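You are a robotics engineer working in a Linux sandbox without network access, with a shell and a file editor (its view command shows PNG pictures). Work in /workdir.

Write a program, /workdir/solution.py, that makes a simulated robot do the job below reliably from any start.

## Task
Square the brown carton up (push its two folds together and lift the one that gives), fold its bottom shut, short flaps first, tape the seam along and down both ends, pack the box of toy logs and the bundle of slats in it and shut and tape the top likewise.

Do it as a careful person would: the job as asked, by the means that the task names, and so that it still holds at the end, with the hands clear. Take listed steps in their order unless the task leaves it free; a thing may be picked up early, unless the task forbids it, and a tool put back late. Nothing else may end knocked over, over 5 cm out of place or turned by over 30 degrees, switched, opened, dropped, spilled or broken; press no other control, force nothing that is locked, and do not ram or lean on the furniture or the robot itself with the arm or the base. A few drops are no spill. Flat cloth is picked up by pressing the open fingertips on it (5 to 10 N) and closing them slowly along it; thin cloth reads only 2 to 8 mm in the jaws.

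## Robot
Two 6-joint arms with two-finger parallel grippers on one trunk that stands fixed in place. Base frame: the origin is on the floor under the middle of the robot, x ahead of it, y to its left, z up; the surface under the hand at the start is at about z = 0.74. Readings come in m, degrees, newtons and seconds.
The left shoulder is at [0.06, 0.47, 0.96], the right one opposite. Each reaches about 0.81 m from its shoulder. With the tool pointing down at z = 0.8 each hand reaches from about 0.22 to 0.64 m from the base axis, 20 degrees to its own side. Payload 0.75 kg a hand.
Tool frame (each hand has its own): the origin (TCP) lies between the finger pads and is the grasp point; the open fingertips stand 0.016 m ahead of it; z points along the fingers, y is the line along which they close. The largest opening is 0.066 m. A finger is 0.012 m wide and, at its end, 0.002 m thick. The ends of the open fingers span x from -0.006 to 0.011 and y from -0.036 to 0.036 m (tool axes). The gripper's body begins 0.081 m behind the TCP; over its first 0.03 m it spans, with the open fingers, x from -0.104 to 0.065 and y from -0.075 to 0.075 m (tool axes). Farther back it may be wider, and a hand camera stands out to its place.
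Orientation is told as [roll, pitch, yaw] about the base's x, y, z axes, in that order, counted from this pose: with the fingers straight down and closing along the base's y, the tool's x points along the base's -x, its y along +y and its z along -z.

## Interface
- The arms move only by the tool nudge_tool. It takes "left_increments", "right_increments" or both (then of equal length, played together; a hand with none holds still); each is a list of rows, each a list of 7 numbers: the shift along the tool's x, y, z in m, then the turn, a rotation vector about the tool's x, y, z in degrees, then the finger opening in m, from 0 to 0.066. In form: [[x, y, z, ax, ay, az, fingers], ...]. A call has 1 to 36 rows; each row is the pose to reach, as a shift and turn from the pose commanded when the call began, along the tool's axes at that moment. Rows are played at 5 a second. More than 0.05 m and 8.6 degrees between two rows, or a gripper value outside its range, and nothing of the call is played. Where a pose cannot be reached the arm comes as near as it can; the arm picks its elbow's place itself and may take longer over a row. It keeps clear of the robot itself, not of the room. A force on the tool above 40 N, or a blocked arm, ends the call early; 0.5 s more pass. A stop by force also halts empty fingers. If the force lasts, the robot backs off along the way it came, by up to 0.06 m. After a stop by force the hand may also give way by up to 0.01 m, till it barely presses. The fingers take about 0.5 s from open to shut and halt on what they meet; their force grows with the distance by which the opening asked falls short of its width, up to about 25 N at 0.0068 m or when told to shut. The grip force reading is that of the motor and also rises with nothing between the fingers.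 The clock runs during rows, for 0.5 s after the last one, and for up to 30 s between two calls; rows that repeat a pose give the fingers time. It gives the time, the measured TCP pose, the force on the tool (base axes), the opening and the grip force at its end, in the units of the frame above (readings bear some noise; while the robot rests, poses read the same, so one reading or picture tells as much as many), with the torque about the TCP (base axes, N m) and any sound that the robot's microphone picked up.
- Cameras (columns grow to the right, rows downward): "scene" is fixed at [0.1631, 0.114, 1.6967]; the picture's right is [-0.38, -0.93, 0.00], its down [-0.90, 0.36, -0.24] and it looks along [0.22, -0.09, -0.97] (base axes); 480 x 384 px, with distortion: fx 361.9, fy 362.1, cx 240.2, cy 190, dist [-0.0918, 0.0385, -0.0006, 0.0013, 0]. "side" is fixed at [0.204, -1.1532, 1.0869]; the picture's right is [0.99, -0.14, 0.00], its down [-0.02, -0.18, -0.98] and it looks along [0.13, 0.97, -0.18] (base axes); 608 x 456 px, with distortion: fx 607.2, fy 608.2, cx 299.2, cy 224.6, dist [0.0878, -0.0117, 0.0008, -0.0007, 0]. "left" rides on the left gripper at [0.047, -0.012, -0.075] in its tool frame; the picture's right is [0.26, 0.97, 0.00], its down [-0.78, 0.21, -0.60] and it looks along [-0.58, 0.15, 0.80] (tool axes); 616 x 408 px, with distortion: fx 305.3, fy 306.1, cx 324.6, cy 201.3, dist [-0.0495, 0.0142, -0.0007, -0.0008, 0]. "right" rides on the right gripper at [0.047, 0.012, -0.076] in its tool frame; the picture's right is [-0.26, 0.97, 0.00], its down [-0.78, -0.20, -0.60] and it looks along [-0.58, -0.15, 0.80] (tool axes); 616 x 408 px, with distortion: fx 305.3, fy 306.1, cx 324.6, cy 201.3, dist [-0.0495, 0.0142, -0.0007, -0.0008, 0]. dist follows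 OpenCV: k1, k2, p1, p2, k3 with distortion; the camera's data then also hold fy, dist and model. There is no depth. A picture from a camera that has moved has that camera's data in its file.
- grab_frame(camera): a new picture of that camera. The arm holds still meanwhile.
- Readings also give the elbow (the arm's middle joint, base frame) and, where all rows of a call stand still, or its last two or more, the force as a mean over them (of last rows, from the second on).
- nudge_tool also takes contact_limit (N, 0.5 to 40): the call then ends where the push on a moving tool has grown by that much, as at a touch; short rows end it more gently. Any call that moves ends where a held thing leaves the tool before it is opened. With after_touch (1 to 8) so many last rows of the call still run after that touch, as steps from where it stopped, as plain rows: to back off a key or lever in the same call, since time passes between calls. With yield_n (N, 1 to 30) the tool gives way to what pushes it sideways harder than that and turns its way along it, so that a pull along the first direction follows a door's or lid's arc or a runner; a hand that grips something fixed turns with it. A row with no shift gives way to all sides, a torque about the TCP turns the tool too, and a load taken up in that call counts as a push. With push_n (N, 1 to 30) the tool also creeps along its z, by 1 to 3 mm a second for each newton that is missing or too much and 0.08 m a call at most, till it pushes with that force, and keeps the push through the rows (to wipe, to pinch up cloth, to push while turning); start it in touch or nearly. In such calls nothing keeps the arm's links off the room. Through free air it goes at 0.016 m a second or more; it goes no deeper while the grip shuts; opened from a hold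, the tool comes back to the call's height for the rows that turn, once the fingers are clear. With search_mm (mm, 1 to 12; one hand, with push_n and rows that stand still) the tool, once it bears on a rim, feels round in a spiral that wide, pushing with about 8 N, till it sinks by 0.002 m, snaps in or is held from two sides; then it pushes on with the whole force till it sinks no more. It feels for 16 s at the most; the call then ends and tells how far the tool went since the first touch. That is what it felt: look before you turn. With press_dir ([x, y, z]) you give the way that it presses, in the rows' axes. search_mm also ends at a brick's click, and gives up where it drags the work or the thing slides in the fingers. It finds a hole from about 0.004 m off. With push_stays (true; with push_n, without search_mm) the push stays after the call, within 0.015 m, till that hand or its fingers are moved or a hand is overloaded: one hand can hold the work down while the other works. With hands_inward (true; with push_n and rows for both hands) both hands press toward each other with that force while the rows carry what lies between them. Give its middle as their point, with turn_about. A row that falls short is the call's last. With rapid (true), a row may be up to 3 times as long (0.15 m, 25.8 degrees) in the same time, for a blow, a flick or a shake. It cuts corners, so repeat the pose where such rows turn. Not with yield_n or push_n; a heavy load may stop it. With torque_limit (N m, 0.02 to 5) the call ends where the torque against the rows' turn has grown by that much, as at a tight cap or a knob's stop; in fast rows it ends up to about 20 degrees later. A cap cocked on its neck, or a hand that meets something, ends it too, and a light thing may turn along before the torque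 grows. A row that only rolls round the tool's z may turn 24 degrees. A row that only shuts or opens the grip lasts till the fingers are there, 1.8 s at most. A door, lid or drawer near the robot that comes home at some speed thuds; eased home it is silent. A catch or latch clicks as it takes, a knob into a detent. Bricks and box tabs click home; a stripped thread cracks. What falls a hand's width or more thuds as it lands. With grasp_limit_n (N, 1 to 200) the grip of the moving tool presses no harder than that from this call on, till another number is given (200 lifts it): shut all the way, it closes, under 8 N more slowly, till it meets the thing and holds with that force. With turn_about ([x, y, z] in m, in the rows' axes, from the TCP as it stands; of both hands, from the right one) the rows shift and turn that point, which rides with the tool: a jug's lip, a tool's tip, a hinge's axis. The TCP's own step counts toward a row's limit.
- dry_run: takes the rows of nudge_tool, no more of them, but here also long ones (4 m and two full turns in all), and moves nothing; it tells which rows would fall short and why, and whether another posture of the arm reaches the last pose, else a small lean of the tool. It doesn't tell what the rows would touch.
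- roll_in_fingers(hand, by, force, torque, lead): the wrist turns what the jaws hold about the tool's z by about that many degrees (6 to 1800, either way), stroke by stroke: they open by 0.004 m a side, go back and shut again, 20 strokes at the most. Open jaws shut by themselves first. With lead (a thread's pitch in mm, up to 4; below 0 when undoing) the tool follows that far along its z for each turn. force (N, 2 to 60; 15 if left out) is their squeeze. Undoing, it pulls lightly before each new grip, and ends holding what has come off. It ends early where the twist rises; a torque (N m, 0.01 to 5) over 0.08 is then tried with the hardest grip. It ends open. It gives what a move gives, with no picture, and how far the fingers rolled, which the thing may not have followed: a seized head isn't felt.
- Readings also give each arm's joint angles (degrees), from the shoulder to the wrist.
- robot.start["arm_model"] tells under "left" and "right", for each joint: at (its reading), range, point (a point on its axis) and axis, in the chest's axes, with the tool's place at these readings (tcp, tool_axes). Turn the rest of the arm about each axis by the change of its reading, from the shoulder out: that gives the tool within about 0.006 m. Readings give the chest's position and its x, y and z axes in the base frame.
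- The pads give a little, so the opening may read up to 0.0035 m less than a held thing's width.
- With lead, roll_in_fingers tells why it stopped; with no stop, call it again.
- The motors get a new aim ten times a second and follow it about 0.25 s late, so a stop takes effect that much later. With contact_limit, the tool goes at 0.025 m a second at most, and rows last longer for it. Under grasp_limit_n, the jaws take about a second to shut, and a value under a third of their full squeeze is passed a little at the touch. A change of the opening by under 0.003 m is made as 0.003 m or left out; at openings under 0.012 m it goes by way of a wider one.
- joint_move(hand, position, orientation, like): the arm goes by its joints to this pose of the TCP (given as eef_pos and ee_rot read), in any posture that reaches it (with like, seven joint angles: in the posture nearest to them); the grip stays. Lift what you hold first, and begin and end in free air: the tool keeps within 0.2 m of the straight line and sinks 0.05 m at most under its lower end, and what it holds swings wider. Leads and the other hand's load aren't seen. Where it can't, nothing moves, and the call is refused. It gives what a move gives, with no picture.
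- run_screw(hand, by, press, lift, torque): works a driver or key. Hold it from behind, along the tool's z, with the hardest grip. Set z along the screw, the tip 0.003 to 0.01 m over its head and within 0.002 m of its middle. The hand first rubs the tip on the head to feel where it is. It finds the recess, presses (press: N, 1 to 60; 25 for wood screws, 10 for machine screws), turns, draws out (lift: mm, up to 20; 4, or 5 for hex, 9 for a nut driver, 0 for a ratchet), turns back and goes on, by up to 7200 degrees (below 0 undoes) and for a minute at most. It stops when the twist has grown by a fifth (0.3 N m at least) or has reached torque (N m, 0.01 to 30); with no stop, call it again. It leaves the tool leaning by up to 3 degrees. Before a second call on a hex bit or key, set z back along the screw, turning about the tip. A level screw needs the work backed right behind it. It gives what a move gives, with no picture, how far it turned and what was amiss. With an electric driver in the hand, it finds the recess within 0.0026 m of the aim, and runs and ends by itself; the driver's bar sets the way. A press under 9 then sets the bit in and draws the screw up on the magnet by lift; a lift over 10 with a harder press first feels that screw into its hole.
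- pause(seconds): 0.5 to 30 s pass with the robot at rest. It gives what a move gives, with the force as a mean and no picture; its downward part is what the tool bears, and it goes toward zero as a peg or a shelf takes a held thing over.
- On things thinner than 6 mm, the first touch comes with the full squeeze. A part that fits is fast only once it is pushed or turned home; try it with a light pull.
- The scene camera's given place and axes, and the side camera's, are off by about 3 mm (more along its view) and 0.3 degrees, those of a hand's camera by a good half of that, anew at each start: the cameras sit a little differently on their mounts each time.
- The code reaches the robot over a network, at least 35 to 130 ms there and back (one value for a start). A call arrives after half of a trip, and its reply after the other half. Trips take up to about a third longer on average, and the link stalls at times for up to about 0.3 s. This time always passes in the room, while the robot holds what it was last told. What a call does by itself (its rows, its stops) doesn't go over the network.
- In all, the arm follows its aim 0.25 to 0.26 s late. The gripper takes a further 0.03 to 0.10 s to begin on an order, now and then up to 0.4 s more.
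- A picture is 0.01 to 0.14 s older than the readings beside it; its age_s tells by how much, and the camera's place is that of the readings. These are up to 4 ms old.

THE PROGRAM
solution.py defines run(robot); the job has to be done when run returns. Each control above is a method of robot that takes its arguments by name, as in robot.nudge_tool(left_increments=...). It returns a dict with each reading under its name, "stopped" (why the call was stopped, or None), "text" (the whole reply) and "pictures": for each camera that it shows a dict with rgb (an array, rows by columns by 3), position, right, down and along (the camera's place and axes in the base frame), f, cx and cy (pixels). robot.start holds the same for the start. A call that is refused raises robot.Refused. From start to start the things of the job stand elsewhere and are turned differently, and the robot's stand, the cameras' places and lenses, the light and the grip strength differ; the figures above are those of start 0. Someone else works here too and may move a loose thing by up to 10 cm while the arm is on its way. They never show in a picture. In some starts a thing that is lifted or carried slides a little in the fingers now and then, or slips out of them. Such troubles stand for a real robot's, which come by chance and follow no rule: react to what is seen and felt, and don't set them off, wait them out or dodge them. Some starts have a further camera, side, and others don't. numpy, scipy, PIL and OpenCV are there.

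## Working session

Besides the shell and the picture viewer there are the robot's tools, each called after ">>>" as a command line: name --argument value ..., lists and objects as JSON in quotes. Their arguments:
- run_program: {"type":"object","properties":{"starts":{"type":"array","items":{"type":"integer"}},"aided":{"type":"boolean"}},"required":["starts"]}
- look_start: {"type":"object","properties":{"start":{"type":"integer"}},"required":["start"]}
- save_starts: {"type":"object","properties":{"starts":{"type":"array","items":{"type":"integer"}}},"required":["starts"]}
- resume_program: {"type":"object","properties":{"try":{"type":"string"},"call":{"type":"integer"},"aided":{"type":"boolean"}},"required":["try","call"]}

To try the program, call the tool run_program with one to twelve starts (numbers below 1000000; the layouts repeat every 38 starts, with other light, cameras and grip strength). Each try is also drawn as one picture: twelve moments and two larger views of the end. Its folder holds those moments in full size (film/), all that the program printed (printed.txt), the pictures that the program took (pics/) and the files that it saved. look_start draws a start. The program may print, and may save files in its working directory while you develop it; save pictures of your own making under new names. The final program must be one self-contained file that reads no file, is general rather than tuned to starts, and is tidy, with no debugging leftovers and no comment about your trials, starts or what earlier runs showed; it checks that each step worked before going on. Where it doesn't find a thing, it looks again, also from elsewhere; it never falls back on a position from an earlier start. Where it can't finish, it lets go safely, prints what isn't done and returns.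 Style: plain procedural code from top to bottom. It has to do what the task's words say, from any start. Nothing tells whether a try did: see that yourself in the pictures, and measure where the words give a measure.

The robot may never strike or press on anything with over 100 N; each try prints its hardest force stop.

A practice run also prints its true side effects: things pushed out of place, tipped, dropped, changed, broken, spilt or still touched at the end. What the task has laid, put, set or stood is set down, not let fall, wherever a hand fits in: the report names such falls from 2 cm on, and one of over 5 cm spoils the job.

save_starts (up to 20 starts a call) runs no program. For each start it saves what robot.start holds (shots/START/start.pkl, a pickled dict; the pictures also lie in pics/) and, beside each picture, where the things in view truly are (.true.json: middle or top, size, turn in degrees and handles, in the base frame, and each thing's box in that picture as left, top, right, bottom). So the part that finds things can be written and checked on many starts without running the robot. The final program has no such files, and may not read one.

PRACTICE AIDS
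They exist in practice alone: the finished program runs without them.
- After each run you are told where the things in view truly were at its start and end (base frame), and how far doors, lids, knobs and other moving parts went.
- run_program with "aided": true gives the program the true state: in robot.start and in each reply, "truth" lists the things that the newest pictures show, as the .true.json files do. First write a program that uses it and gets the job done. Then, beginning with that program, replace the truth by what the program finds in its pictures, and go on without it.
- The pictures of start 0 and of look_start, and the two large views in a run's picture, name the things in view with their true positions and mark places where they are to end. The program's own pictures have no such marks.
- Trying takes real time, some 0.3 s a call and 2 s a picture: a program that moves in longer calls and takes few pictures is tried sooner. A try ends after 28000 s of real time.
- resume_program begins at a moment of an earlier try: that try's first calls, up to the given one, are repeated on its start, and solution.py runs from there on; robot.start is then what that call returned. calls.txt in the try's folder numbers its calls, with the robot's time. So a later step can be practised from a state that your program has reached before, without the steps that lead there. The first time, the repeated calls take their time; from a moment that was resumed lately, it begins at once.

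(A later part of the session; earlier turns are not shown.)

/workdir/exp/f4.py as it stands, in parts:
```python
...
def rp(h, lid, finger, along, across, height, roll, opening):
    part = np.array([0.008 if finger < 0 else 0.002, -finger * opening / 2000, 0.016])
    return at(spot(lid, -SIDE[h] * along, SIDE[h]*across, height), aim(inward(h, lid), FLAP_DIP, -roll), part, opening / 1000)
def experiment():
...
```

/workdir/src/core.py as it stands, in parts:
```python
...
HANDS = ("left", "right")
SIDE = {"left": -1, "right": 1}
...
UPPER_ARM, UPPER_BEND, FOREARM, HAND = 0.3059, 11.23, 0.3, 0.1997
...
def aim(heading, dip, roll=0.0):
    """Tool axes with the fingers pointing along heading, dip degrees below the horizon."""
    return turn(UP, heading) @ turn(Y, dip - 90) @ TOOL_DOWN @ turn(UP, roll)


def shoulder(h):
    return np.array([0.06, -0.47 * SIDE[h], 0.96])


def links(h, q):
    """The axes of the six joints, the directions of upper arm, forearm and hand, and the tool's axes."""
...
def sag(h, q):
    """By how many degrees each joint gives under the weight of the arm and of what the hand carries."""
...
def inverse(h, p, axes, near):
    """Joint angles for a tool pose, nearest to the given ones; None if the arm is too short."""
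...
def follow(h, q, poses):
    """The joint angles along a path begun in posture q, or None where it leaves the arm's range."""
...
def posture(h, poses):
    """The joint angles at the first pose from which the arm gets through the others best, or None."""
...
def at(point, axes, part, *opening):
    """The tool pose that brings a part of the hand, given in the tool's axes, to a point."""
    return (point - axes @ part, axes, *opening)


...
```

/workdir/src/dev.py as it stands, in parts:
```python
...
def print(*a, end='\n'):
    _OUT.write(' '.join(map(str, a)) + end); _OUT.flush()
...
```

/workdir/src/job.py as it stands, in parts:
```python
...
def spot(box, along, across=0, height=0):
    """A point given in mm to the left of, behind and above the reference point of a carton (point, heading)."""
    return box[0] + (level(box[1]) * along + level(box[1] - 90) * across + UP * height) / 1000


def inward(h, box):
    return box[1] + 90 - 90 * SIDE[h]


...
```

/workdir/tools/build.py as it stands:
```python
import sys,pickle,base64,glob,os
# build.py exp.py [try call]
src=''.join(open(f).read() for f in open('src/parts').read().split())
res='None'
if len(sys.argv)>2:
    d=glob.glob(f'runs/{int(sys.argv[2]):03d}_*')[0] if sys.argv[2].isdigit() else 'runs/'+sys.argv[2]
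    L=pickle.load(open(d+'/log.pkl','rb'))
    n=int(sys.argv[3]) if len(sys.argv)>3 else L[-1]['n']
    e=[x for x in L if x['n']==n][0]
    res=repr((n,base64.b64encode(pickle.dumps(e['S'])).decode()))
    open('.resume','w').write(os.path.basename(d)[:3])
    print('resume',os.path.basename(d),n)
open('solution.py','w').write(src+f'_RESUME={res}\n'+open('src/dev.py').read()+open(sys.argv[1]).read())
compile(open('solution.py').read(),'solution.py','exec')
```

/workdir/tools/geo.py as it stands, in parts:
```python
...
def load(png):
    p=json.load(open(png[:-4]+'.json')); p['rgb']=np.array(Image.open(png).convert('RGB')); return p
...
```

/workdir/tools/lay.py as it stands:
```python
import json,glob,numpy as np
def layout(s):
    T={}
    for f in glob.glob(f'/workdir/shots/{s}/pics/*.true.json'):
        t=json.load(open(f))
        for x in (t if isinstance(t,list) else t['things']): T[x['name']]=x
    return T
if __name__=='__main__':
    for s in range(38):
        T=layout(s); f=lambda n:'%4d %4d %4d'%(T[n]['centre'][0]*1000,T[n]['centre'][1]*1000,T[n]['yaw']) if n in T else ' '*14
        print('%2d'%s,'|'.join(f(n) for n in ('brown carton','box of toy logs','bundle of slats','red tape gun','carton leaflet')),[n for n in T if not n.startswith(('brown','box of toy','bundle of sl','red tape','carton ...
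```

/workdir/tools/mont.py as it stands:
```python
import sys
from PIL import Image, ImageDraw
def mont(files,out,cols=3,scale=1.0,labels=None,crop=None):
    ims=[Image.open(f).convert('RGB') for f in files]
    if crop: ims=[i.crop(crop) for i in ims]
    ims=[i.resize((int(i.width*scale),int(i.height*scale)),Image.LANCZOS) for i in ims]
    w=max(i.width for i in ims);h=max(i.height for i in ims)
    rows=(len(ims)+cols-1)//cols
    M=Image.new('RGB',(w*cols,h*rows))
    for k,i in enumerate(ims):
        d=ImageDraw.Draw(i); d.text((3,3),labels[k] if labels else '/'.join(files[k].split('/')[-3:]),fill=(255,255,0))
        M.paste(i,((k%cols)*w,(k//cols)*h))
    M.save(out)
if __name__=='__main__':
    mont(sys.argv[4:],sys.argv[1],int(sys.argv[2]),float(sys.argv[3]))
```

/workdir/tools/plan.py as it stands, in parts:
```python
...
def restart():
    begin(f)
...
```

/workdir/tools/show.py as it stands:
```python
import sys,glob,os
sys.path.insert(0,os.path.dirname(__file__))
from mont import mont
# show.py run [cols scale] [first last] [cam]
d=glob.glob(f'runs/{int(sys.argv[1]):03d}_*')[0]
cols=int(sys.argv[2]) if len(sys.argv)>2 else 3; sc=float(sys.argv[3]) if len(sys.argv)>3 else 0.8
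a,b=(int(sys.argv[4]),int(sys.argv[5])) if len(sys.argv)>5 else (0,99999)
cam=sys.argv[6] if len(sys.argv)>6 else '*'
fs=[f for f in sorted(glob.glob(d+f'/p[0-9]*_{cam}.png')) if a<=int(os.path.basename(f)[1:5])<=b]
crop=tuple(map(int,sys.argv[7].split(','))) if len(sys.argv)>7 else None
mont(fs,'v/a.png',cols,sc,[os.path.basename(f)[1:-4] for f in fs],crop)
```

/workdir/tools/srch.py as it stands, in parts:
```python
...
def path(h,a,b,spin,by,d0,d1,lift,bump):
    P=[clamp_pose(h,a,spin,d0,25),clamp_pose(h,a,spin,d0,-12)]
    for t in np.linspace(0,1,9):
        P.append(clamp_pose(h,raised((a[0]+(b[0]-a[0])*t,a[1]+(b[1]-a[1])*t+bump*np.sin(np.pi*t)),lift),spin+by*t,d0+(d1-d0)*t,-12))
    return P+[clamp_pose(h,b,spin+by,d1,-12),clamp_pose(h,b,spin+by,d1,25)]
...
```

```bash
cd /workdir && cat > tools/srch4.py <<'E'
import sys; sys.path.insert(0,'/workdir/tools')
from plan import *
restart()
def rp(h, lid, dip, finger, along, across, height, roll, opening):
    part = np.array([0.008 if finger < 0 else 0.002, -finger * opening / 2000, 0.016])
    return at(spot(lid, -SIDE[h] * along, SIDE[h]*across, height), aim(inward(h, lid), dip, -roll), part, opening / 1000)
W=[(-1,125,36,50,0,66),(-1,87,36,42,0,66),(-1,89,32,-26,20,66),(-1,89,32,-26,60,66),(-1,89,32,-26,90,52),(-1,120,32,-10,90,66),(-1,120,32,-64,90,66)]
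for c in ((0.364,-0.132,0.902),(0.41,-0.13,0.902),(0.378,-0.11,0.83),(0.405,-0.095,0.83)):
  for yaw in (100,110,120,131):
    for dip in (45,55):
        lid=(np.array(c),yaw); o=f'{c} {yaw} {dip}'
        for h in HANDS:
            P=[rp(h,lid,dip,*w) for w in W]
            sp=[int(1000*np.linalg.norm(p[0]-HAND*p[1][:,2]-shoulder(h))) for p in P]
            q=posture(h,P); o+=f' | {h[0]} {max(sp)}'
            if q is not None:
                way=follow(h,q,P); o+=f' q5 {way[:,4].min():.0f}..{way[:,4].max():.0f} q4 {way[:,3].min():.0f}..{way[:,3].max():.0f} q6 {way[:,5].min():.0f}..{way[:,5].max():.0f}'
        print(o)
E
python3 tools/srch4.py
```

```text
(0.364, -0.132, 0.902) 100 45 | l 463 q5 19..25 q4 29..59 q6 -44..34 | r 452 q5 -73..-58 q4 -132..-124 q6 -31..77
(0.364, -0.132, 0.902) 100 55 | l 497 q5 29..40 q4 14..26 q6 -27..56 | r 464 q5 -72..-54 q4 -143..-135 q6 -19..86
(0.364, -0.132, 0.902) 110 45 | l 461 q5 9..22 q4 3..38 q6 -4..67 | r 497 q5 -82..-67 q4 -135..-130 q6 -32..74
(0.364, -0.132, 0.902) 110 55 | l 497 q5 24..39 q4 1..10 q6 -2..78 | r 501 q5 -80..-62 q4 -144..-139 q6 -22..82
(0.364, -0.132, 0.902) 120 45 | l 474 q5 9..26 q4 -39..-20 q6 30..134 | r 539 q5 -92..-76 q4 -137..-134 q6 -32..73
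(0.364, -0.132, 0.902) 120 55 | l 508 q5 25..42 q4 -13..-8 q6 19..106 | r 539 q5 -89..-70 q4 -146..-143 q6 -26..78
(0.364, -0.132, 0.902) 131 45 | l 501 q5 -36..-21 q4 124..144 q6 -128..-17 | r 583
(0.364, -0.132, 0.902) 131 55 | l 533 q5 31..49 q4 -26..-20 q6 37..132 | r 579 q5 -101..-80 q4 -147..-146 q6 -29..74
(0.41, -0.13, 0.902) 100 45 | l 487 q5 24..30 q4 33..55 q6 -51..32 | r 496 q5 -77..-62 q4 -134..-127 q6 -27..80
(0.41, -0.13, 0.902) 100 55 | l 519 q5 33..44 q4 17..28 q6 -34..52 | r 505 q5 -76..-58 q4 -144..-138 q6 -16..88
(0.41, -0.13, 0.902) 110 45 | l 481 q5 13..24 q4 12..43 q6 -19..56 | r 540 q5 -88..-72 q4 -136..-132 q6 -28..78
(0.41, -0.13, 0.902) 110 55 | l 516 q5 28..41 q4 6..15 q6 -11..71 | r 544 q5 -86..-67 q4 -145..-141 q6 -20..84
(0.41, -0.13, 0.902) 120 45 | l 486 q5 9..26 q4 -17..-6 q6 18..103 | r 582 q5 -100..-81 q4 -137..-136 q6 -28..78
(0.41, -0.13, 0.902) 120 55 | l 522 q5 26..43 q4 -7..-2 q6 11..95 | r 582 q5 -98..-76 q4 -146..-145 q6 -23..81
(0.41, -0.13, 0.902) 131 45 | l 510 q5 19..35 q4 -48..-30 q6 43..150 | r 626
(0.41, -0.13, 0.902) 131 55 | l 543 q5 31..50 q4 -20..-16 q6 30..123 | r 621
(0.378, -0.11, 0.83) 100 45 | l 445 q5 15..20 q4 55..92 q6 -78..3 | r 454 q5 -66..-53 q4 -129..-118 q6 -39..70
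(0.378, -0.11, 0.83) 100 55 | l 475 q5 21..28 q4 23..43 q6 -41..42 | r 464 q5 -63..-47 q4 -140..-129 q6 -26..82
(0.378, -0.11, 0.83) 110 45 | l 439 q5 4..9 q4 19..122 q6 -62..17 | r 498 q5 -75..-61 q4 -133..-126 q6 -37..70
(0.378, -0.11, 0.83) 110 55 | l 473 q5 13..26 q4 5..25 q6 -10..68 | r 501 q5 -72..-55 q4 -143..-136 q6 -27..78
(0.378, -0.11, 0.83) 120 45 | l 446 q5 -13..-4 q4 38..144 q6 -137..56 | r 543 q5 -86..-71 q4 -136..-132 q6 -36..69
(0.378, -0.11, 0.83) 120 55 | l 480 q5 13..28 q4 -15..-8 q6 20..107 | r 541 q5 -82..-64 q4 -145..-141 q6 -29..75
(0.378, -0.11, 0.83) 131 45 | l 467 q5 -25..-16 q4 88..131 q6 -114..18 | r 589 q5 -100..-81 q4 -138..-137 q6 -35..71
(0.378, -0.11, 0.83) 131 55 | l 498 q5 20..36 q4 -37..-25 q6 42..143 | r 582 q5 -95..-74 q4 -147..-145 q6 -31..72
(0.405, -0.095, 0.83) 100 45 | l 449 q5 18..23 q4 57..87 q6 -82..1 | r 484 q5 -67..-54 q4 -130..-120 q6 -34..74
(0.405, -0.095, 0.83) 100 55 | l 478 q5 23..30 q4 26..45 q6 -48..37 | r 494 q5 -66..-49 q4 -141..-132 q6 -21..85
(0.405, -0.095, 0.83) 110 45 | l 440 q5 7..11 q4 34..111 q6 -69..11 | r 528 q5 -78..-64 q4 -134..-128 q6 -32..74
(0.405, -0.095, 0.83) 110 55 | l 473 q5 15..26 q4 10..32 q6 -19..60 | r 531 q5 -76..-58 q4 -144..-138 q6 -23..81
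(0.405, -0.095, 0.83) 120 45 | l 444 q5 -11..-1 q4 8..166 q6 -149..82 | r 573 q5 -90..-74 q4 -136..-133 q6 -31..74
(0.405, -0.095, 0.83) 120 55 | l 478 q5 12..27 q4 -10..-2 q6 13..93 | r 571 q5 -88..-68 q4 -145..-142 q6 -25..79
(0.405, -0.095, 0.83) 131 45 | l 461 q5 -22..-13 q4 82..132 q6 -118..22 | r 619
(0.405, -0.095, 0.83) 131 55 | l 492 q5 18..34 q4 -34..-22 q6 37..137 | r 612
```

```bash
cd /workdir && tail -12 tools/plan.py; for a in "0.364 -0.13 110 0.6" "0.364 -0.13 118 0.6" "0.364 -0.13 128 0.6" "0.41 -0.13 110 0.6"; do echo == $a; python3 tools/plan.py $a 2>&1 | cut -c1-250; done
```

```text
    cx,cy,yaw=map(float,sys.argv[1:4]); xl=float(sys.argv[4]); T=layout(2); ob=obstacles(T,xl)
    restart(); t=T['brown carton']; flat=(np.array([*t['centre'][:2],0.74]),t['yaw']+180)
    gun=(np.array(T['red tape gun']['handles'][0]),0); place=(np.array([cx,cy,0.74]),yaw)
    tube=phase('square',square_up,flat,obst=ob)
    phase('stand',stand_up,tube,place,obst=ob)
    for top in (0.902,0.83):
        lid=raised(place,top)
        phase('flaps',fold_flaps,lid,obst=ob); phase('take',take_gun,gun); phase('tape',tape_seam,lid,obst=ob); phase('lay',lay_gun_down,gun)
        if top>0.9:
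            phase('turn',turn_over,place,place,obst=ob); phase('splay',splay_flaps,raised(place,0.83),obst=ob)
            G['find_goods']=lambda n:(np.array(T[n]['centre']),T[n]['yaw'])
            phase('logs',pack,'box of toy logs',place,0.748); phase('slats',pack,'bundle of slats',place,0.79)
== 0.364 -0.13 110 0.6
square    t 33 | l span496 room[24 97 67 56] q5min36 z787 SLATS17 | r span518 room[ 31 127  64  74] q5min38 z820 jump r [ -34  -17   47   16  -35 -132] 
stand     t 23 | l span420 room[30 91 44 76] q5min31 z797 | r span461 room[27 68 38 73] q5min62 z805 ROLL16 jump l [   9  -10   15 -127  -81  104] 
flaps     t 52 | l span583 room[ 23 161  64  95] q5min26 z918 deck114 | r span455 room[ 52 115  34  52] q5min59 z903 jump l [  22    0  -20   66   80 -101] jump r [   7   -1  -13  -45   17 -108] 
take      t 13 | r span450 room[46 25 29 21] q5min12 z765 fast r 22 
tape      t  0  FAIL the right hand can't reach [ 0.473 -0.398  1.126] and go on from there
lay       t 11 | r span307 room[46 25 87 28] q5min12 z765 fast r 23 fast r 23 
turn      t 26 | l span421 room[ 26 101  36  12] q5min2 z784 | r span431 room[31 62 34 31] q5min56 z801 ROLL3 fast l 39  FAIL the left hand can't reach [0.306 0.026 0.993] [ 61.465   4.853 111.87  175.02  -12.287  -9.786]
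splay     t 17 | l span591 room[ 11 156  64 143] q5min44 z903 | r span412 room[ 57 124  40  61] q5min45 z903 jump l [ -10  -15  -27   10   62 -187] jump r [   3  -30    0  -16   15 -153] 
logs      t  1 | l span441 room[ 62 156  80 143] q5min44 z1032  FAIL the left hand can't reach [0.399 0.262 0.92 ] and go on from there
slats     t  1 | l span441 room[ 62 156  80 143] q5min44 z1032  FAIL the left hand can't reach [0.494 0.205 0.906] and go on from there
flaps     t 52 | l span566 room[ 22 159  77  99] q5min16 z846 deck42 | r span420 room[ 43 108  45  40] q5min49 z831 
take      t 13 | r span444 room[46 25 29 21] q5min12 z765 fast r 22 
tape      t  0  FAIL the right hand can't reach [ 0.473 -0.398  1.054] and go on from there
lay       t 11 | r span307 room[46 25 87 28] q5min12 z765 fast r 23 fast r 23 
== 0.364 -0.13 118 0.6
square    t 33 | l span496 room[24 97 67 56] q5min36 z787 SLATS17 | r span518 room[ 31 127  64  74] q5min38 z820 jump r [ -34  -17   47   16  -35 -132] 
stand     t 23 | l span407 room[32 97 45 92] q5min28 z797 | r span461 room[27 74 36 73] q5min67 z805 ROLL8 jump l [   9  -10   15 -127  -81  104] 
flaps     t 52 | l span569 room[ 28 161  69  75] q5min29 z918 deck114 | r span489 room[ 48 120  28  50] q5min65 z903 jump r [   7   -2  -13  -43   16 -115] 
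take      t 13 | r span480 room[46 25 25 21] q5min12 z765 fast r 22 
tape      t 38 | l span587 room[ 18 134  51  99] q5min33 z915 | r span526 room[ 49 102  52 115] q5min42 z929 deck339 jump r [-27  17 -17  71   2 109]  FAIL the right hand can't reach [0.268 0.073 1.06 ] None
lay       t 11 | r span263 room[39 19 77 57] q5min19 z734 jump r [ -49  -40   66   -5  -44 -170] 
turn      t 28 | l span411 room[29 30 37 36] q5min12 z784 deck-1 | r span495 room[26 73 27 34] q5min63 z801 ROLL3 jump r [-19  44 -57 123  78 -21] 
splay     t 17 | l span580 room[ 18 165  69 158] q5min40 z903 | r span450 room[ 54 128  34  57] q5min51 z903 jump l [ -12    9  -16 -139   63  -38] jump r [   4  -12   16   -9  -10 -180] 
logs      t  1 | l span425 room[ 65 167  84 162] q5min40 z1032  FAIL the left hand can't reach [0.399 0.262 0.92 ] and go on from there
slats     t  1 | l span425 room[ 65 167  84 162] q5min40 z1032  FAIL the left hand can't reach [0.494 0.205 0.906] and go on from there
flaps     t 52 | l span551 room[ 25 155  81  72] q5min19 z846 deck42 | r span456 room[ 39 115  39  40] q5min56 z831 
take      t 13 | r span456 room[46 25 25 21] q5min12 z765 fast r 22 
tape      t 38 | l span572 room[ 13 131  60  92] q5min23 z843 | r span490 room[ 41  96  61 102] q5min28 z857 deck267  FAIL the right hand can't reach [0.26  0.089 0.979] None
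lay       t 11 | r span263 room[39 19 77 57] q5min19 z734 jump r [ -49  -41   54   -1  -34 -179] 
== 0.364 -0.13 128 0.6
square    t 33 | l span496 room[24 97 67 56] q5min36 z787 SLATS17 | r span518 room[ 31 127  64  74] q5min38 z820 jump r [ -34  -17   47   16  -35 -132] 
stand     t 23 | l span395 room[ 32 105  45 124] q5min23 z797 deck23 | r span461 room[27 81 33 73] q5min71 z805 ROLL7 jump l [   9  -10   15 -127  -81  104] 
flaps     t 52 | l span564 room[ 29 149  69  52] q5min34 z918 deck88 | r span531 room[ 43 125  19  48] q5min73 z903 jump r [   6   -2  -12  -41   16 -122] 
take      t 13 | r span516 room[46 25 20 21] q5min12 z765 fast r 22 
tape      t 65 | l span558 room[ 26 134  64 104] q5min35 z915 deck225 | r span583 room[ 24 107  29 119] q5min42 z929 deck142 jump r [-24  28 -32  72  10 106] 
lay       t 11 | r span263 room[39 19 77 57] q5min19 z734 
turn      t 28 | l span427 room[30 45 36 55] q5min24 z784 deck-46 | r span541 room[18 83 18 38] q5min70 z801 ROLL3 jump l [   4    5   16  100  -69 -109] jump r [-16  54 -74 121  87 -18] 
splay     t 17 | l span572 room[ 24 163  71 156] q5min39 z903 deck270 | r span497 room[ 50 133  26  52] q5min59 z903 jump l [ -14    4  -10 -138   76  -38] jump r [   2  -13   21  -10  -12 -184] 
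logs      t  1 | l span417 room[ 67 163  84 156] q5min40 z1032 deck275  FAIL the left hand can't reach [0.399 0.262 0.92 ] and go on from there
slats     t  1 | l span417 room[ 67 163  84 156] q5min40 z1032 deck275  FAIL the left hand can't reach [0.494 0.205 0.906] and go on from there
flaps     t 52 | l span547 room[ 25 142  82  45] q5min25 z846 deck16 | r span501 room[ 35 123  30  39] q5min64 z831 
take      t 13 | r span492 room[46 25 20 21] q5min12 z765 fast r 22 
tape      t 65 | l span543 room[ 20 129  73  96] q5min24 z843 deck153 | r span564 room[ 23 104  35 109] q5min28 z857 deck70 
lay       t 11 | r span263 room[39 19 77 57] q5min19 z734 
== 0.41 -0.13 110 0.6
square    t 33 | l span496 room[24 97 67 56] q5min36 z787 SLATS17 | r span518 room[ 31 127  64  74] q5min38 z820 jump r [ -34  -17   47   16  -35 -132] 
stand     t 23 | l span440 room[27 88 46 70] q5min31 z797 | r span461 room[27 70 38 73] q5min62 z805 ROLL7 jump l [   9  -10   15 -127  -81  104] 
flaps     t 30 | l span541 room[ 28 160  83 102] q5min29 z918 deck280 | r span466 room[ 45 118  38  55] q5min62 z903 jump l [  21   -2  -17   78   85 -115] jump r [   6   -1  -14  -44   19 -110]  FAIL the left hand can't reach [ 0.475 -0.074  0.997] 
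take      t 14 | r span445 room[46 25 23 21] q5min12 z765 fast r 22 
tape      t  0  FAIL the right hand can't reach [ 0.519 -0.398  1.126] and go on from there
lay       t 11 | r span307 room[46 25 87 28] q5min12 z765 fast r 23 fast r 23 
turn      t  0  FAIL the left hand can't reach [0.357 0.009 1.002] and go on from there
splay     t  0  FAIL the left hand can't reach [0.405 0.03  0.998] and go on from there
logs      t  1 | l span541 room[ 28 161  84 153] q5min40 z931  FAIL the left hand can't reach [0.399 0.262 0.92 ] and go on from there
slats     t  1 | l span541 room[ 28 161  84 153] q5min40 z931  FAIL the left hand can't reach [0.494 0.205 0.906] and go on from there
flaps     t 52 | l span594 room[ 12 155  69 107] q5min19 z846 deck208 | r span461 room[ 37 113  42  45] q5min54 z831 
take      t 13 | r span455 room[46 25 29 21] q5min12 z765 fast r 22 
tape      t  0  FAIL the right hand can't reach [ 0.519 -0.398  1.054] and go on from there
lay       t 11 | r span307 room[46 25 87 28] q5min12 z765 fast r 23 fast r 23 
```

```bash
cd /workdir && sed -i 's/-finger \* opening/finger * opening/; s/SIDE\[h\]\*across/-SIDE[h]*across/; s/FLAP_DIP, -roll/FLAP_DIP, roll/' exp/f4.py && python3 tools/build.py exp/f4.py 42 28 && python3 tools/fake.py | tail -5; sed -i 's/-finger \* opening/finger * opening/; s/SIDE\[h\]\*across/-SIDE[h]*across/; s/dip, -roll/dip, roll/; s/(100,110,120,131)/(122,128,134)/; s/(45,55)/(40,45,50)/' tools/srch4.py; python3 tools/srch4.py
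```

```text
resume 042_start2 28
fake time 27 ok
left [ 63.   1.  91. -58.  16. -43.] [ 68.  29. 106. -23.  31.  36.]
right [   6.   21.   76.   42.   82. -126.] [ 19.  35.  97.  46. 107. -33.]
(0.364, -0.132, 0.902) 122 40 | l 445 q5 4..13 q4 -115..4 q6 -56..28 | r 445 q5 77..89 q4 45..49 q6 -125..-35
(0.364, -0.132, 0.902) 122 45 | l 462 q5 8..22 q4 -28..2 q6 -74..-3 | r 444 q5 73..86 q4 41..46 q6 -123..-32
(0.364, -0.132, 0.902) 122 50 | l 480 q5 15..30 q4 -12..1 q6 -80..-2 | r 442 q5 71..84 q4 37..42 q6 -120..-29
(0.364, -0.132, 0.902) 128 40 | l 444 q5 9..15 q4 -94..-27 q6 -25..45 | r 472 q5 82..94 q4 42..46 q6 -127..-36
(0.364, -0.132, 0.902) 128 45 | l 461 q5 13..22 q4 -53..-15 q6 -49..24 | r 469 q5 79..91 q4 39..43 q6 -125..-34
(0.364, -0.132, 0.902) 128 50 | l 478 q5 18..31 q4 -30..-10 q6 -61..17 | r 466 q5 75..89 q4 36..39 q6 -123..-31
(0.364, -0.132, 0.902) 134 40 | l 449 q5 16..21 q4 -84..-45 q6 -13..62 | r 497 q5 87..99 q4 40..44 q6 -128..-36
(0.364, -0.132, 0.902) 134 45 | l 464 q5 19..26 q4 -60..-30 q6 -33..45 | r 493 q5 84..96 q4 37..40 q6 -127..-35
(0.364, -0.132, 0.902) 134 50 | l 480 q5 23..33 q4 -40..-21 q6 -47..35 | r 488 q5 80..93 q4 34..37 q6 -125..-33
(0.41, -0.13, 0.902) 122 40 | l 468 q5 1..17 q4 2..29 q6 -119..-20 | r 490 q5 81..92 q4 44..48 q6 -123..-31
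(0.41, -0.13, 0.902) 122 45 | l 484 q5 9..25 q4 1..12 q6 -92..-13 | r 488 q5 78..90 q4 41..44 q6 -121..-29
(0.41, -0.13, 0.902) 122 50 | l 502 q5 18..34 q4 0..8 q6 -91..-10 | r 486 q5 75..87 q4 37..40 q6 -118..-27
(0.41, -0.13, 0.902) 128 40 | l 464 q5 7..15 q4 -83..-9 q6 -47..14 | r 516 q5 86..98 q4 42..45 q6 -124..-32
(0.41, -0.13, 0.902) 128 45 | l 481 q5 11..24 q4 -34..-5 q6 -66..8 | r 512 q5 83..95 q4 39..42 q6 -122..-30
(0.41, -0.13, 0.902) 128 50 | l 498 q5 19..33 q4 -18..-4 q6 -73..6 | r 509 q5 80..93 q4 35..38 q6 -121..-29
(0.41, -0.13, 0.902) 134 40 | l 465 q5 13..18 q4 -80..-32 q6 -26..46 | r 541 q5 92..104 q4 41..43 q6 -125..-32
(0.41, -0.13, 0.902) 134 45 | l 481 q5 17..25 q4 -50..-20 q6 -46..32 | r 536 q5 89..101 q4 37..40 q6 -124..-31
(0.41, -0.13, 0.902) 134 50 | l 498 q5 22..33 q4 -31..-14 q6 -57..24 | r 532 q5 85..99 q4 34..36 q6 -123..-31
(0.378, -0.11, 0.83) 122 40 | l 427 q5 -14..-3 q4 -106..14 q6 -102..103 | r 455 q5 70..80 q4 47..52 q6 -131..-40
(0.378, -0.11, 0.83) 122 45 | l 442 q5 1..10 q4 -166..57 q6 -79..77 | r 452 q5 -77..-66 q4 -137..-131 q6 52..143
(0.378, -0.11, 0.83) 122 50 | l 458 q5 3..18 q4 -20..11 q6 -83..-11 | r 449 q5 -74..-63 q4 -140..-135 q6 55..147
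(0.378, -0.11, 0.83) 128 40 | l 424 q5 -16..-4 q4 32..93 q6 -141..-48 | r 482 q5 75..86 q4 44..48 q6 -132..-40
(0.378, -0.11, 0.83) 128 45 | l 439 q5 4..9 q4 -120..-23 q6 -15..65 | r 477 q5 71..82 q4 40..45 q6 -129..-37
(0.378, -0.11, 0.83) 128 50 | l 455 q5 8..18 q4 -62..-11 q6 -52..17 | r 473 q5 68..79 q4 37..42 q6 -127..-35
(0.378, -0.11, 0.83) 134 40 | l 427 q5 12..20 q4 -122..-86 q6 26..111 | r 508 q5 81..91 q4 41..45 q6 -132..-40
(0.378, -0.11, 0.83) 134 45 | l 441 q5 11..16 q4 -100..-48 q6 -5..74 | r 502 q5 77..88 q4 38..42 q6 -130..-38
(0.378, -0.11, 0.83) 134 50 | l 456 q5 14..20 q4 -67..-28 q6 -33..44 | r 497 q5 73..85 q4 35..39 q6 -129..-36
(0.405, -0.095, 0.83) 122 40 | l 430 q5 -14..-6 q4 -105..-8 q6 -84..100 | r 485 q5 72..82 q4 47..51 q6 -128..-36
(0.405, -0.095, 0.83) 122 45 | l 445 q5 -12..-2 q4 -152..-18 q6 -73..145 | r 482 q5 -79..-68 q4 -137..-132 q6 55..147
(0.405, -0.095, 0.83) 122 50 | l 461 q5 4..19 q4 7..23 q6 -114..-21 | r 479 q5 65..76 q4 40..44 q6 -122..-30
(0.405, -0.095, 0.83) 128 40 | l 425 q5 -15..-1 q4 12..121 q6 -129..-20 | r 512 q5 78..88 q4 44..48 q6 -128..-36
(0.405, -0.095, 0.83) 128 45 | l 440 q5 2..9 q4 -134..-4 q6 -26..50 | r 507 q5 74..85 q4 41..44 q6 -126..-34
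(0.405, -0.095, 0.83) 128 50 | l 457 q5 6..18 q4 -52..-2 q6 -65..3 | r 503 q5 71..82 q4 37..41 q6 -124..-31
(0.405, -0.095, 0.83) 134 40 | l 425 q5 8..18 q4 -131..-87 q6 30..118 | r 539 q5 84..94 q4 42..45 q6 -129..-35
(0.405, -0.095, 0.83) 134 45 | l 440 q5 8..12 q4 -107..-40 q6 -9..71 | r 533 q5 80..91 q4 38..42 q6 -127..-34
(0.405, -0.095, 0.83) 134 50 | l 456 q5 11..18 q4 -65..-21 q6 -41..33 | r 527 q5 76..88 q4 35..38 q6 -126..-33
```

>>> resume_program --try "042_start2" --call 28 --aided true

```text
start 2: the program ran to its end; ended at 90 s after 33 calls; force stops 0; side effects: none; picture: runs/046_start2/film.png
truly, at the start (base frame, m): brown carton middle [0.437, -0.01, 0.742], turned -90.0 degrees; box of toy logs middle [0.446, 0.238, 0.761], turned 2.0 degrees; brown carton inside top [0.397, -0.01, 0.813], turned -90.0 degrees; bundle of slats middle [0.542, 0.18, 0.755], turned 0.0 degrees; brown carton front bottom flap middle [0.356, -0.01, 0.742], turned to 0.0 degrees (shut 90.0, open 0.0); brown carton left bottom flap middle [0.36, 0.025, 0.748], turned to 0.0 degrees (shut 90.0, open 0.0); brown carton back bottom flap middle [0.356, -0.15, 0.751], turned to 0.0 degrees (shut 90.0, open 0.0); brown carton left wall middle [0.437, 0.025, 0.748], turned to 2.0 degrees (shut 90.0, open 0.0); brown carton back wall middle [0.437, -0.15, 0.751], turned to 178.0 degrees (shut 90.0, open 0.0); brown carton left top flap middle [0.514, 0.025, 0.748], turned to 0.0 degrees (shut 90.0, open 0.0); brown carton front top flap middle [0.518, -0.01, 0.742], turned to 0.0 degrees (shut 90.0, open 0.0); brown carton back top flap middle [0.518, -0.15, 0.751], turned to 0.0 degrees (shut 90.0, open 0.0); red tape gun middle [0.456,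 -0.364, 0.769], turned 0.0 degrees; carton leaflet middle [0.741, -0.08, 0.873], turned -90.0 degrees
truly, at the end (base frame, m): brown carton middle [0.318, -0.191, 0.856], turned 2.0 degrees; box of toy logs middle [0.446, 0.238, 0.761], turned 2.0 degrees; brown carton inside top [0.316, -0.119, 0.896], turned 2.0 degrees; bundle of slats middle [0.542, 0.18, 0.755], turned 0.0 degrees; brown carton back wall middle [0.387, -0.065, 0.856], turned to 121.1 degrees (shut 90.0, open 0.0); brown carton back bottom flap middle [0.387, -0.066, 0.938], turned to 1.1 degrees (shut 90.0, open 0.0); brown carton right wall middle [0.459, -0.126, 0.856], turned to 58.9 degrees (shut 90.0, open 0.0); brown carton left wall middle [0.246, -0.13, 0.856], turned to 58.9 degrees (shut 90.0, open 0.0); brown carton front bottom flap middle [0.318, -0.19, 0.938], turned to 1.0 degrees (shut 90.0, open 0.0); brown carton right bottom flap middle [0.458, -0.125, 0.934], turned to 1.4 degrees (shut 90.0, open 0.0); brown carton back top flap middle [0.387, -0.065, 0.775], turned to 0.2 degrees (shut 90.0, open 0.0); brown carton left bottom flap middle [0.247, -0.13, 0.934], turned to 1.4 degrees (shut 90.0, open 0.0); brown carton right top flap middle [0.459, -0.126, 0.779], turned to -0.0 degrees (shut 90.0, open 0.0); brown carton front top flap middle [0.318, -0.19, 0.775], turned to 0.1 degrees (shut 90.0, open 0.0); brown carton left top flap middle [0.246, -0.13, 0.779], turned to -0.0 degrees (shut 90.0, open 0.0); red tape gun middle [0.456, -0.364, 0.769], turned 0.0 degrees
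truly, parts that move: brown carton front bottom flap turns from 90 (shut) to 0 (open) degrees: 0 at the start, -0.4 to 1 on the way, 1 at the end; brown carton left bottom flap turns from 90 (shut) to 0 (open) degrees: 0 at the start, 0 to 2.1 on the way, 1.4 at the end; brown carton back bottom flap turns from 90 (shut) to 0 (open) degrees: 0 at the start, -0.4 to 1.1 on the way, 1.1 at the end; brown carton left wall turns from 90 (shut) to 0 (open) degrees: 2 at the start, 2 to 85 on the way, 58.9 at the end; brown carton back wall turns from 90 (shut) to 0 (open) degrees: 178 at the start, 95 to 178 on the way, 121.1 at the end; brown carton left top flap turns from 90 (shut) to 0 (open) degrees: 0 at the start, 0 to 0 on the way, -0 at the end; brown carton front top flap turns from 90 (shut) to 0 (open) degrees: 0 at the start, 0 to 0.6 on the way, 0.1 at the end; brown carton back top flap turns from 90 (shut) to 0 (open) degrees: 0 at the start, -0.2 to 0.3 on the way, 0.2 at the end
```

```bash
cd /workdir && cut -c1-230 runs/046_start2/log.txt; python3 tools/show.py 46 5 0.6 0 999 side 250,130,560,400
```

```text
#29 t59 | l [297  45 1033] e[0 2 4] a0.8 F[-4 8 -3] w64.3
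#30 t61 | r [428 -307 1035] e[-2 0 6] a0.9 F[-9 -1 -3] w66.1
#31 t63 | l [321 22 971] e[0 -1 2] a0.2 F[-4 8 0] w64.3 | r [408 -286 972] e[0 1 3] a0.6 F[6 0 1] w66.1
#32 t67 | l [354 -33 933] e[-1 0 -1] a0.6 F[0 -2 4] w60.3 | r [375 -231 933] e[1 -1 0] a0.3 F[-9 -4 1] w59.9
  pic 33 a lb=2 rb=2 fb=-0 bb=-0 lw=45 | C[ 369 -130  856] y145
#34 t69 | l [349 -36 926] e[0 1 -2] a0.0 F[0 2 2] w54.4 | r [379 -227 929] e[1 0 1] a0.3 F[-8 -3 0] w54.0
  pic 35 (84, 0, 30, 54) lb=2 rb=2 fb=-0 bb=-0 lw=46 | C[ 370 -128  856] y145
#36 t70 | l [348 -39 921] e[1 0 2] a0.6 F[2 -2 5] w53.8 | r [381 -224 921] e[0 1 1] a0.3 F[-7 -3 0] w54.0
  pic 37 (86, -10, 38, 54) lb=2 rb=2 fb=-0 bb=-0 ft=1 lw=47 | C[ 369 -128  856] y146
#38 t72 | l [344 -40 909] e[-1 0 0] a0.7 F[1 -2 3] w54.4 | r [384 -222 910] e[1 1 1] a0.4 F[-4 -2 2] w56.5
  pic 39 (88, -22, 45, 56) lb=1 rb=2 fb=-0 bb=-0 lw=50 | C[ 370 -128  856] y146
#40 t74 | l [344 -44 908] e[0 0 0] a0.5 F[-3 10 0] w60.3 | r [385 -220 909] e[1 0 1] a0.4 F[-8 -4 1] w59.6
  pic 41 (89, -26, 55, 60) lb=1 rb=1 fb=-0 bb=-0 lw=52 | C[ 370 -128  856] y146
#42 t75 | l [341 -48 909] e[0 0 0] a0.1 F[-3 9 2] w60.3 | r [387 -216 910] e[-1 0 1] a0.2 F[-10 -4  0] w59.6
  pic 43 (89, -26, 65, 60) lb=1 rb=1 fb=0 bb=0 lw=50 | C[ 367 -130  856] y151
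#44 t77 | l [336 -51 909] e[0 0 0] a0.2 F[-3 10 1] w57.2 | r [391 -212 909] e[-1 0 1] a0.3 F[-10 -5  0] w59.6
  pic 45 (89, -26, 75, 58) lb=1 rb=1 fb=1 bb=1 lw=48 | C[ 366 -130  856] y164
#46 t79 | l [331 -51 905] e[0 2 -2] a0.5 F[1 -1 3] w51.1 | r [397 -212 906] e[0 -1 0] a0.3 F[-10 -3  0] w53.5
  pic 47 (89, -26, 85, 52) fb=1 bb=1 lb=1 rb=1 lw=46 | C[ 368 -128  856] y175
#49 t81 | l [322 -47 915] e[0 0 -1] a0.2 F[4 -9 -4] w54.2 | r [407 -218 916] e[0 -1 0] a0.2 F[-11 -3  0] w53.5
  pic 50 (100, -16, 90, 54) bb=1 fb=1 rb=1 lb=1 lw=52 | C[ 360 -130  856] y1
#51 t83 | l [313 -38 926] e[-1 1 0] a0.3 F[5 -9 -3] w57.1 | r [414 -225 926] e[0 0 0] a0.2 F[-8 -2 -2] w56.5
  pic 52 (112, -8, 90, 58) bb=1 fb=1 rb=1 lb=1 lw=59 | C[ 353 -128  856] y2
#53 t84 | l [309 -34 923] e[-1 0 0] a0.1 F[4 -11 -2] w63.2 | r [418 -230 924] e[1 0 0] a0.2 F[-11 -2  0] w60.5
  pic 54 (120, -12, 90, 62) bb=1 fb=1 rb=1 lb=1 lw=59 | C[ 353 -128  856] y2
#55 t86 | l [311 -34 907] e[0 1 0] a0.3 F[0 -2 4] w66.1 | r [417 -229 906] e[0 0 0] a0.1 F[1 -1 3] w63.5
  pic 56 (120, -30, 90, 66) bb=1 fb=1 rb=1 lb=1 lw=59 | C[ 353 -128  856] y2
#57 t88 | l [312 -34 887] e[1 0 0] a0.1 F[1 -2 4] w66.1 | r [416 -228 886] e[0 1 -1] a0.3 F[3 0 3] w63.5
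  pic 58 (120, -50, 90, 66) bb=1 fb=1 rb=1 lb=1 lw=59 | C[ 353 -128  856] y2
#59 t90 | l [312 -34 872] e[1 1 0] a0.1 F[0 -1 1] w66.1 | r [417 -229 873] e[0 1 0] a0.1 F[2 0 3] w63.5
  pic 60 (120, -64, 90, 66) bb=1 fb=1 rb=1 lb=1 lw=59 | C[ 353 -128  856] y2
```

```bash
cd /workdir && cat > tools/stiff2.py <<'E'
import sys,pickle,glob; sys.path.insert(0,'/workdir/tools')
from plan import *
restart()
D=[]
for d in sorted(glob.glob('runs/0[34]*')):
    try: L=pickle.load(open(d+'/log.pkl','rb'))
    except Exception: continue
    for e in L:
        r=e['reply']
        if e['name']!='nudge_tool' or r.get('stopped') or 'S' not in e or 'sent' not in e['S']: continue
        for h in HANDS:
            if h+'_increments' not in e['kw']: continue
            if e['S'].get('load',{}).get(h) is not None: continue
            q=np.delete(r[h+'_joint angles'],2); p,R=e['S']['sent'][h]
            qs=inverse(h,p,R,q)
            if qs is None or abs(q[4])<15: continue
            joints,limbs,axes=links(h,q)
            L3=np.array([UPPER_ARM,FOREARM,HAND])[:,None]*limbs
            lev=np.array([L3.sum(0)]*2+[L3[1:].sum(0)]+[L3[2]]*3)
            tau=np.sum(joints*(np.cross(lev,r[h+'_ft_force'])+r[h+'_moment']),1)
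            D.append((q-qs-sag(h,q),tau))
dq,tau=map(np.array,zip(*D)); print(len(dq))
for j in range(6):
    A=np.c_[tau[:,j],np.ones(len(tau))]; w=np.ones(len(tau),bool)
    for _ in range(4):
        c=np.linalg.lstsq(A[w],dq[w,j],rcond=None)[0]; res=dq[:,j]-A@c; w=np.abs(res)<3*res[w].std()
    print(j,c,res[w].std().round(3),w.mean().round(2),'tau range',tau[:,j].min().round(1),tau[:,j].max().round(1))
E
python3 tools/stiff2.py
```

```text
231
0 [ 0.258 -0.095] 0.285 0.94 tau range -15.4 4.5
1 [ 0.308 -0.249] 0.797 0.99 tau range -14.0 5.4
2 [0.186 0.009] 0.242 0.94 tau range -12.1 5.3
3 [ 0.685 -0.015] 0.566 1.0 tau range -2.6 4.0
4 [0.107 0.088] 0.413 0.95 tau range -3.7 5.9
5 [ 3.59 -0.04] 0.439 0.93 tau range -1.0 0.5
```

```bash
cd /workdir && cat >> tools/stiff2.py <<'E'
print()
import matplotlib; matplotlib.use('Agg'); import matplotlib.pyplot as plt
fig,ax=plt.subplots(2,3,figsize=(12,6))
for j,a in enumerate(ax.flat): a.plot(tau[:,j],dq[:,j],'.',ms=3); a.grid(); a.set_title(f'joint {j}')
plt.tight_layout(); plt.savefig('v/a.png',dpi=70)
E
python3 tools/stiff2.py 2>&1 | tail -2
```

```text
    ^^^^^^^^^^^^^^^^^
ModuleNotFoundError: No module named 'matplotlib'
```

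```bash
cd /workdir && sed -i '/^import matplotlib/,$d' tools/stiff2.py && cat >> tools/stiff2.py <<'E'
import cv2
im=np.full((500,1050,3),255,np.uint8)
for j in range(6):
    ox,oy=350*(j%3),250*(j//3); t,d=tau[:,j],dq[:,j]
    fx=lambda v:int(ox+20+310*(v-t.min())/np.ptp(t)); fy=lambda v:int(oy+230-210*(v-d.min())/np.ptp(d))
    cv2.line(im,(fx(0),oy),(fx(0),oy+250),(200,200,200)); cv2.line(im,(ox,fy(0)),(ox+350,fy(0)),(200,200,200))
    for a,b in zip(t,d): cv2.circle(im,(fx(a),fy(b)),1,(200,0,0),-1)
    cv2.putText(im,f'j{j} t {t.min():.1f}..{t.max():.1f} dq {d.min():.1f}..{d.max():.1f}',(ox+20,oy+15),0,0.45,(0,0,0))
cv2.imwrite('v/a.png',im)
E
python3 tools/stiff2.py >/dev/null
```

```text
(no output)
```

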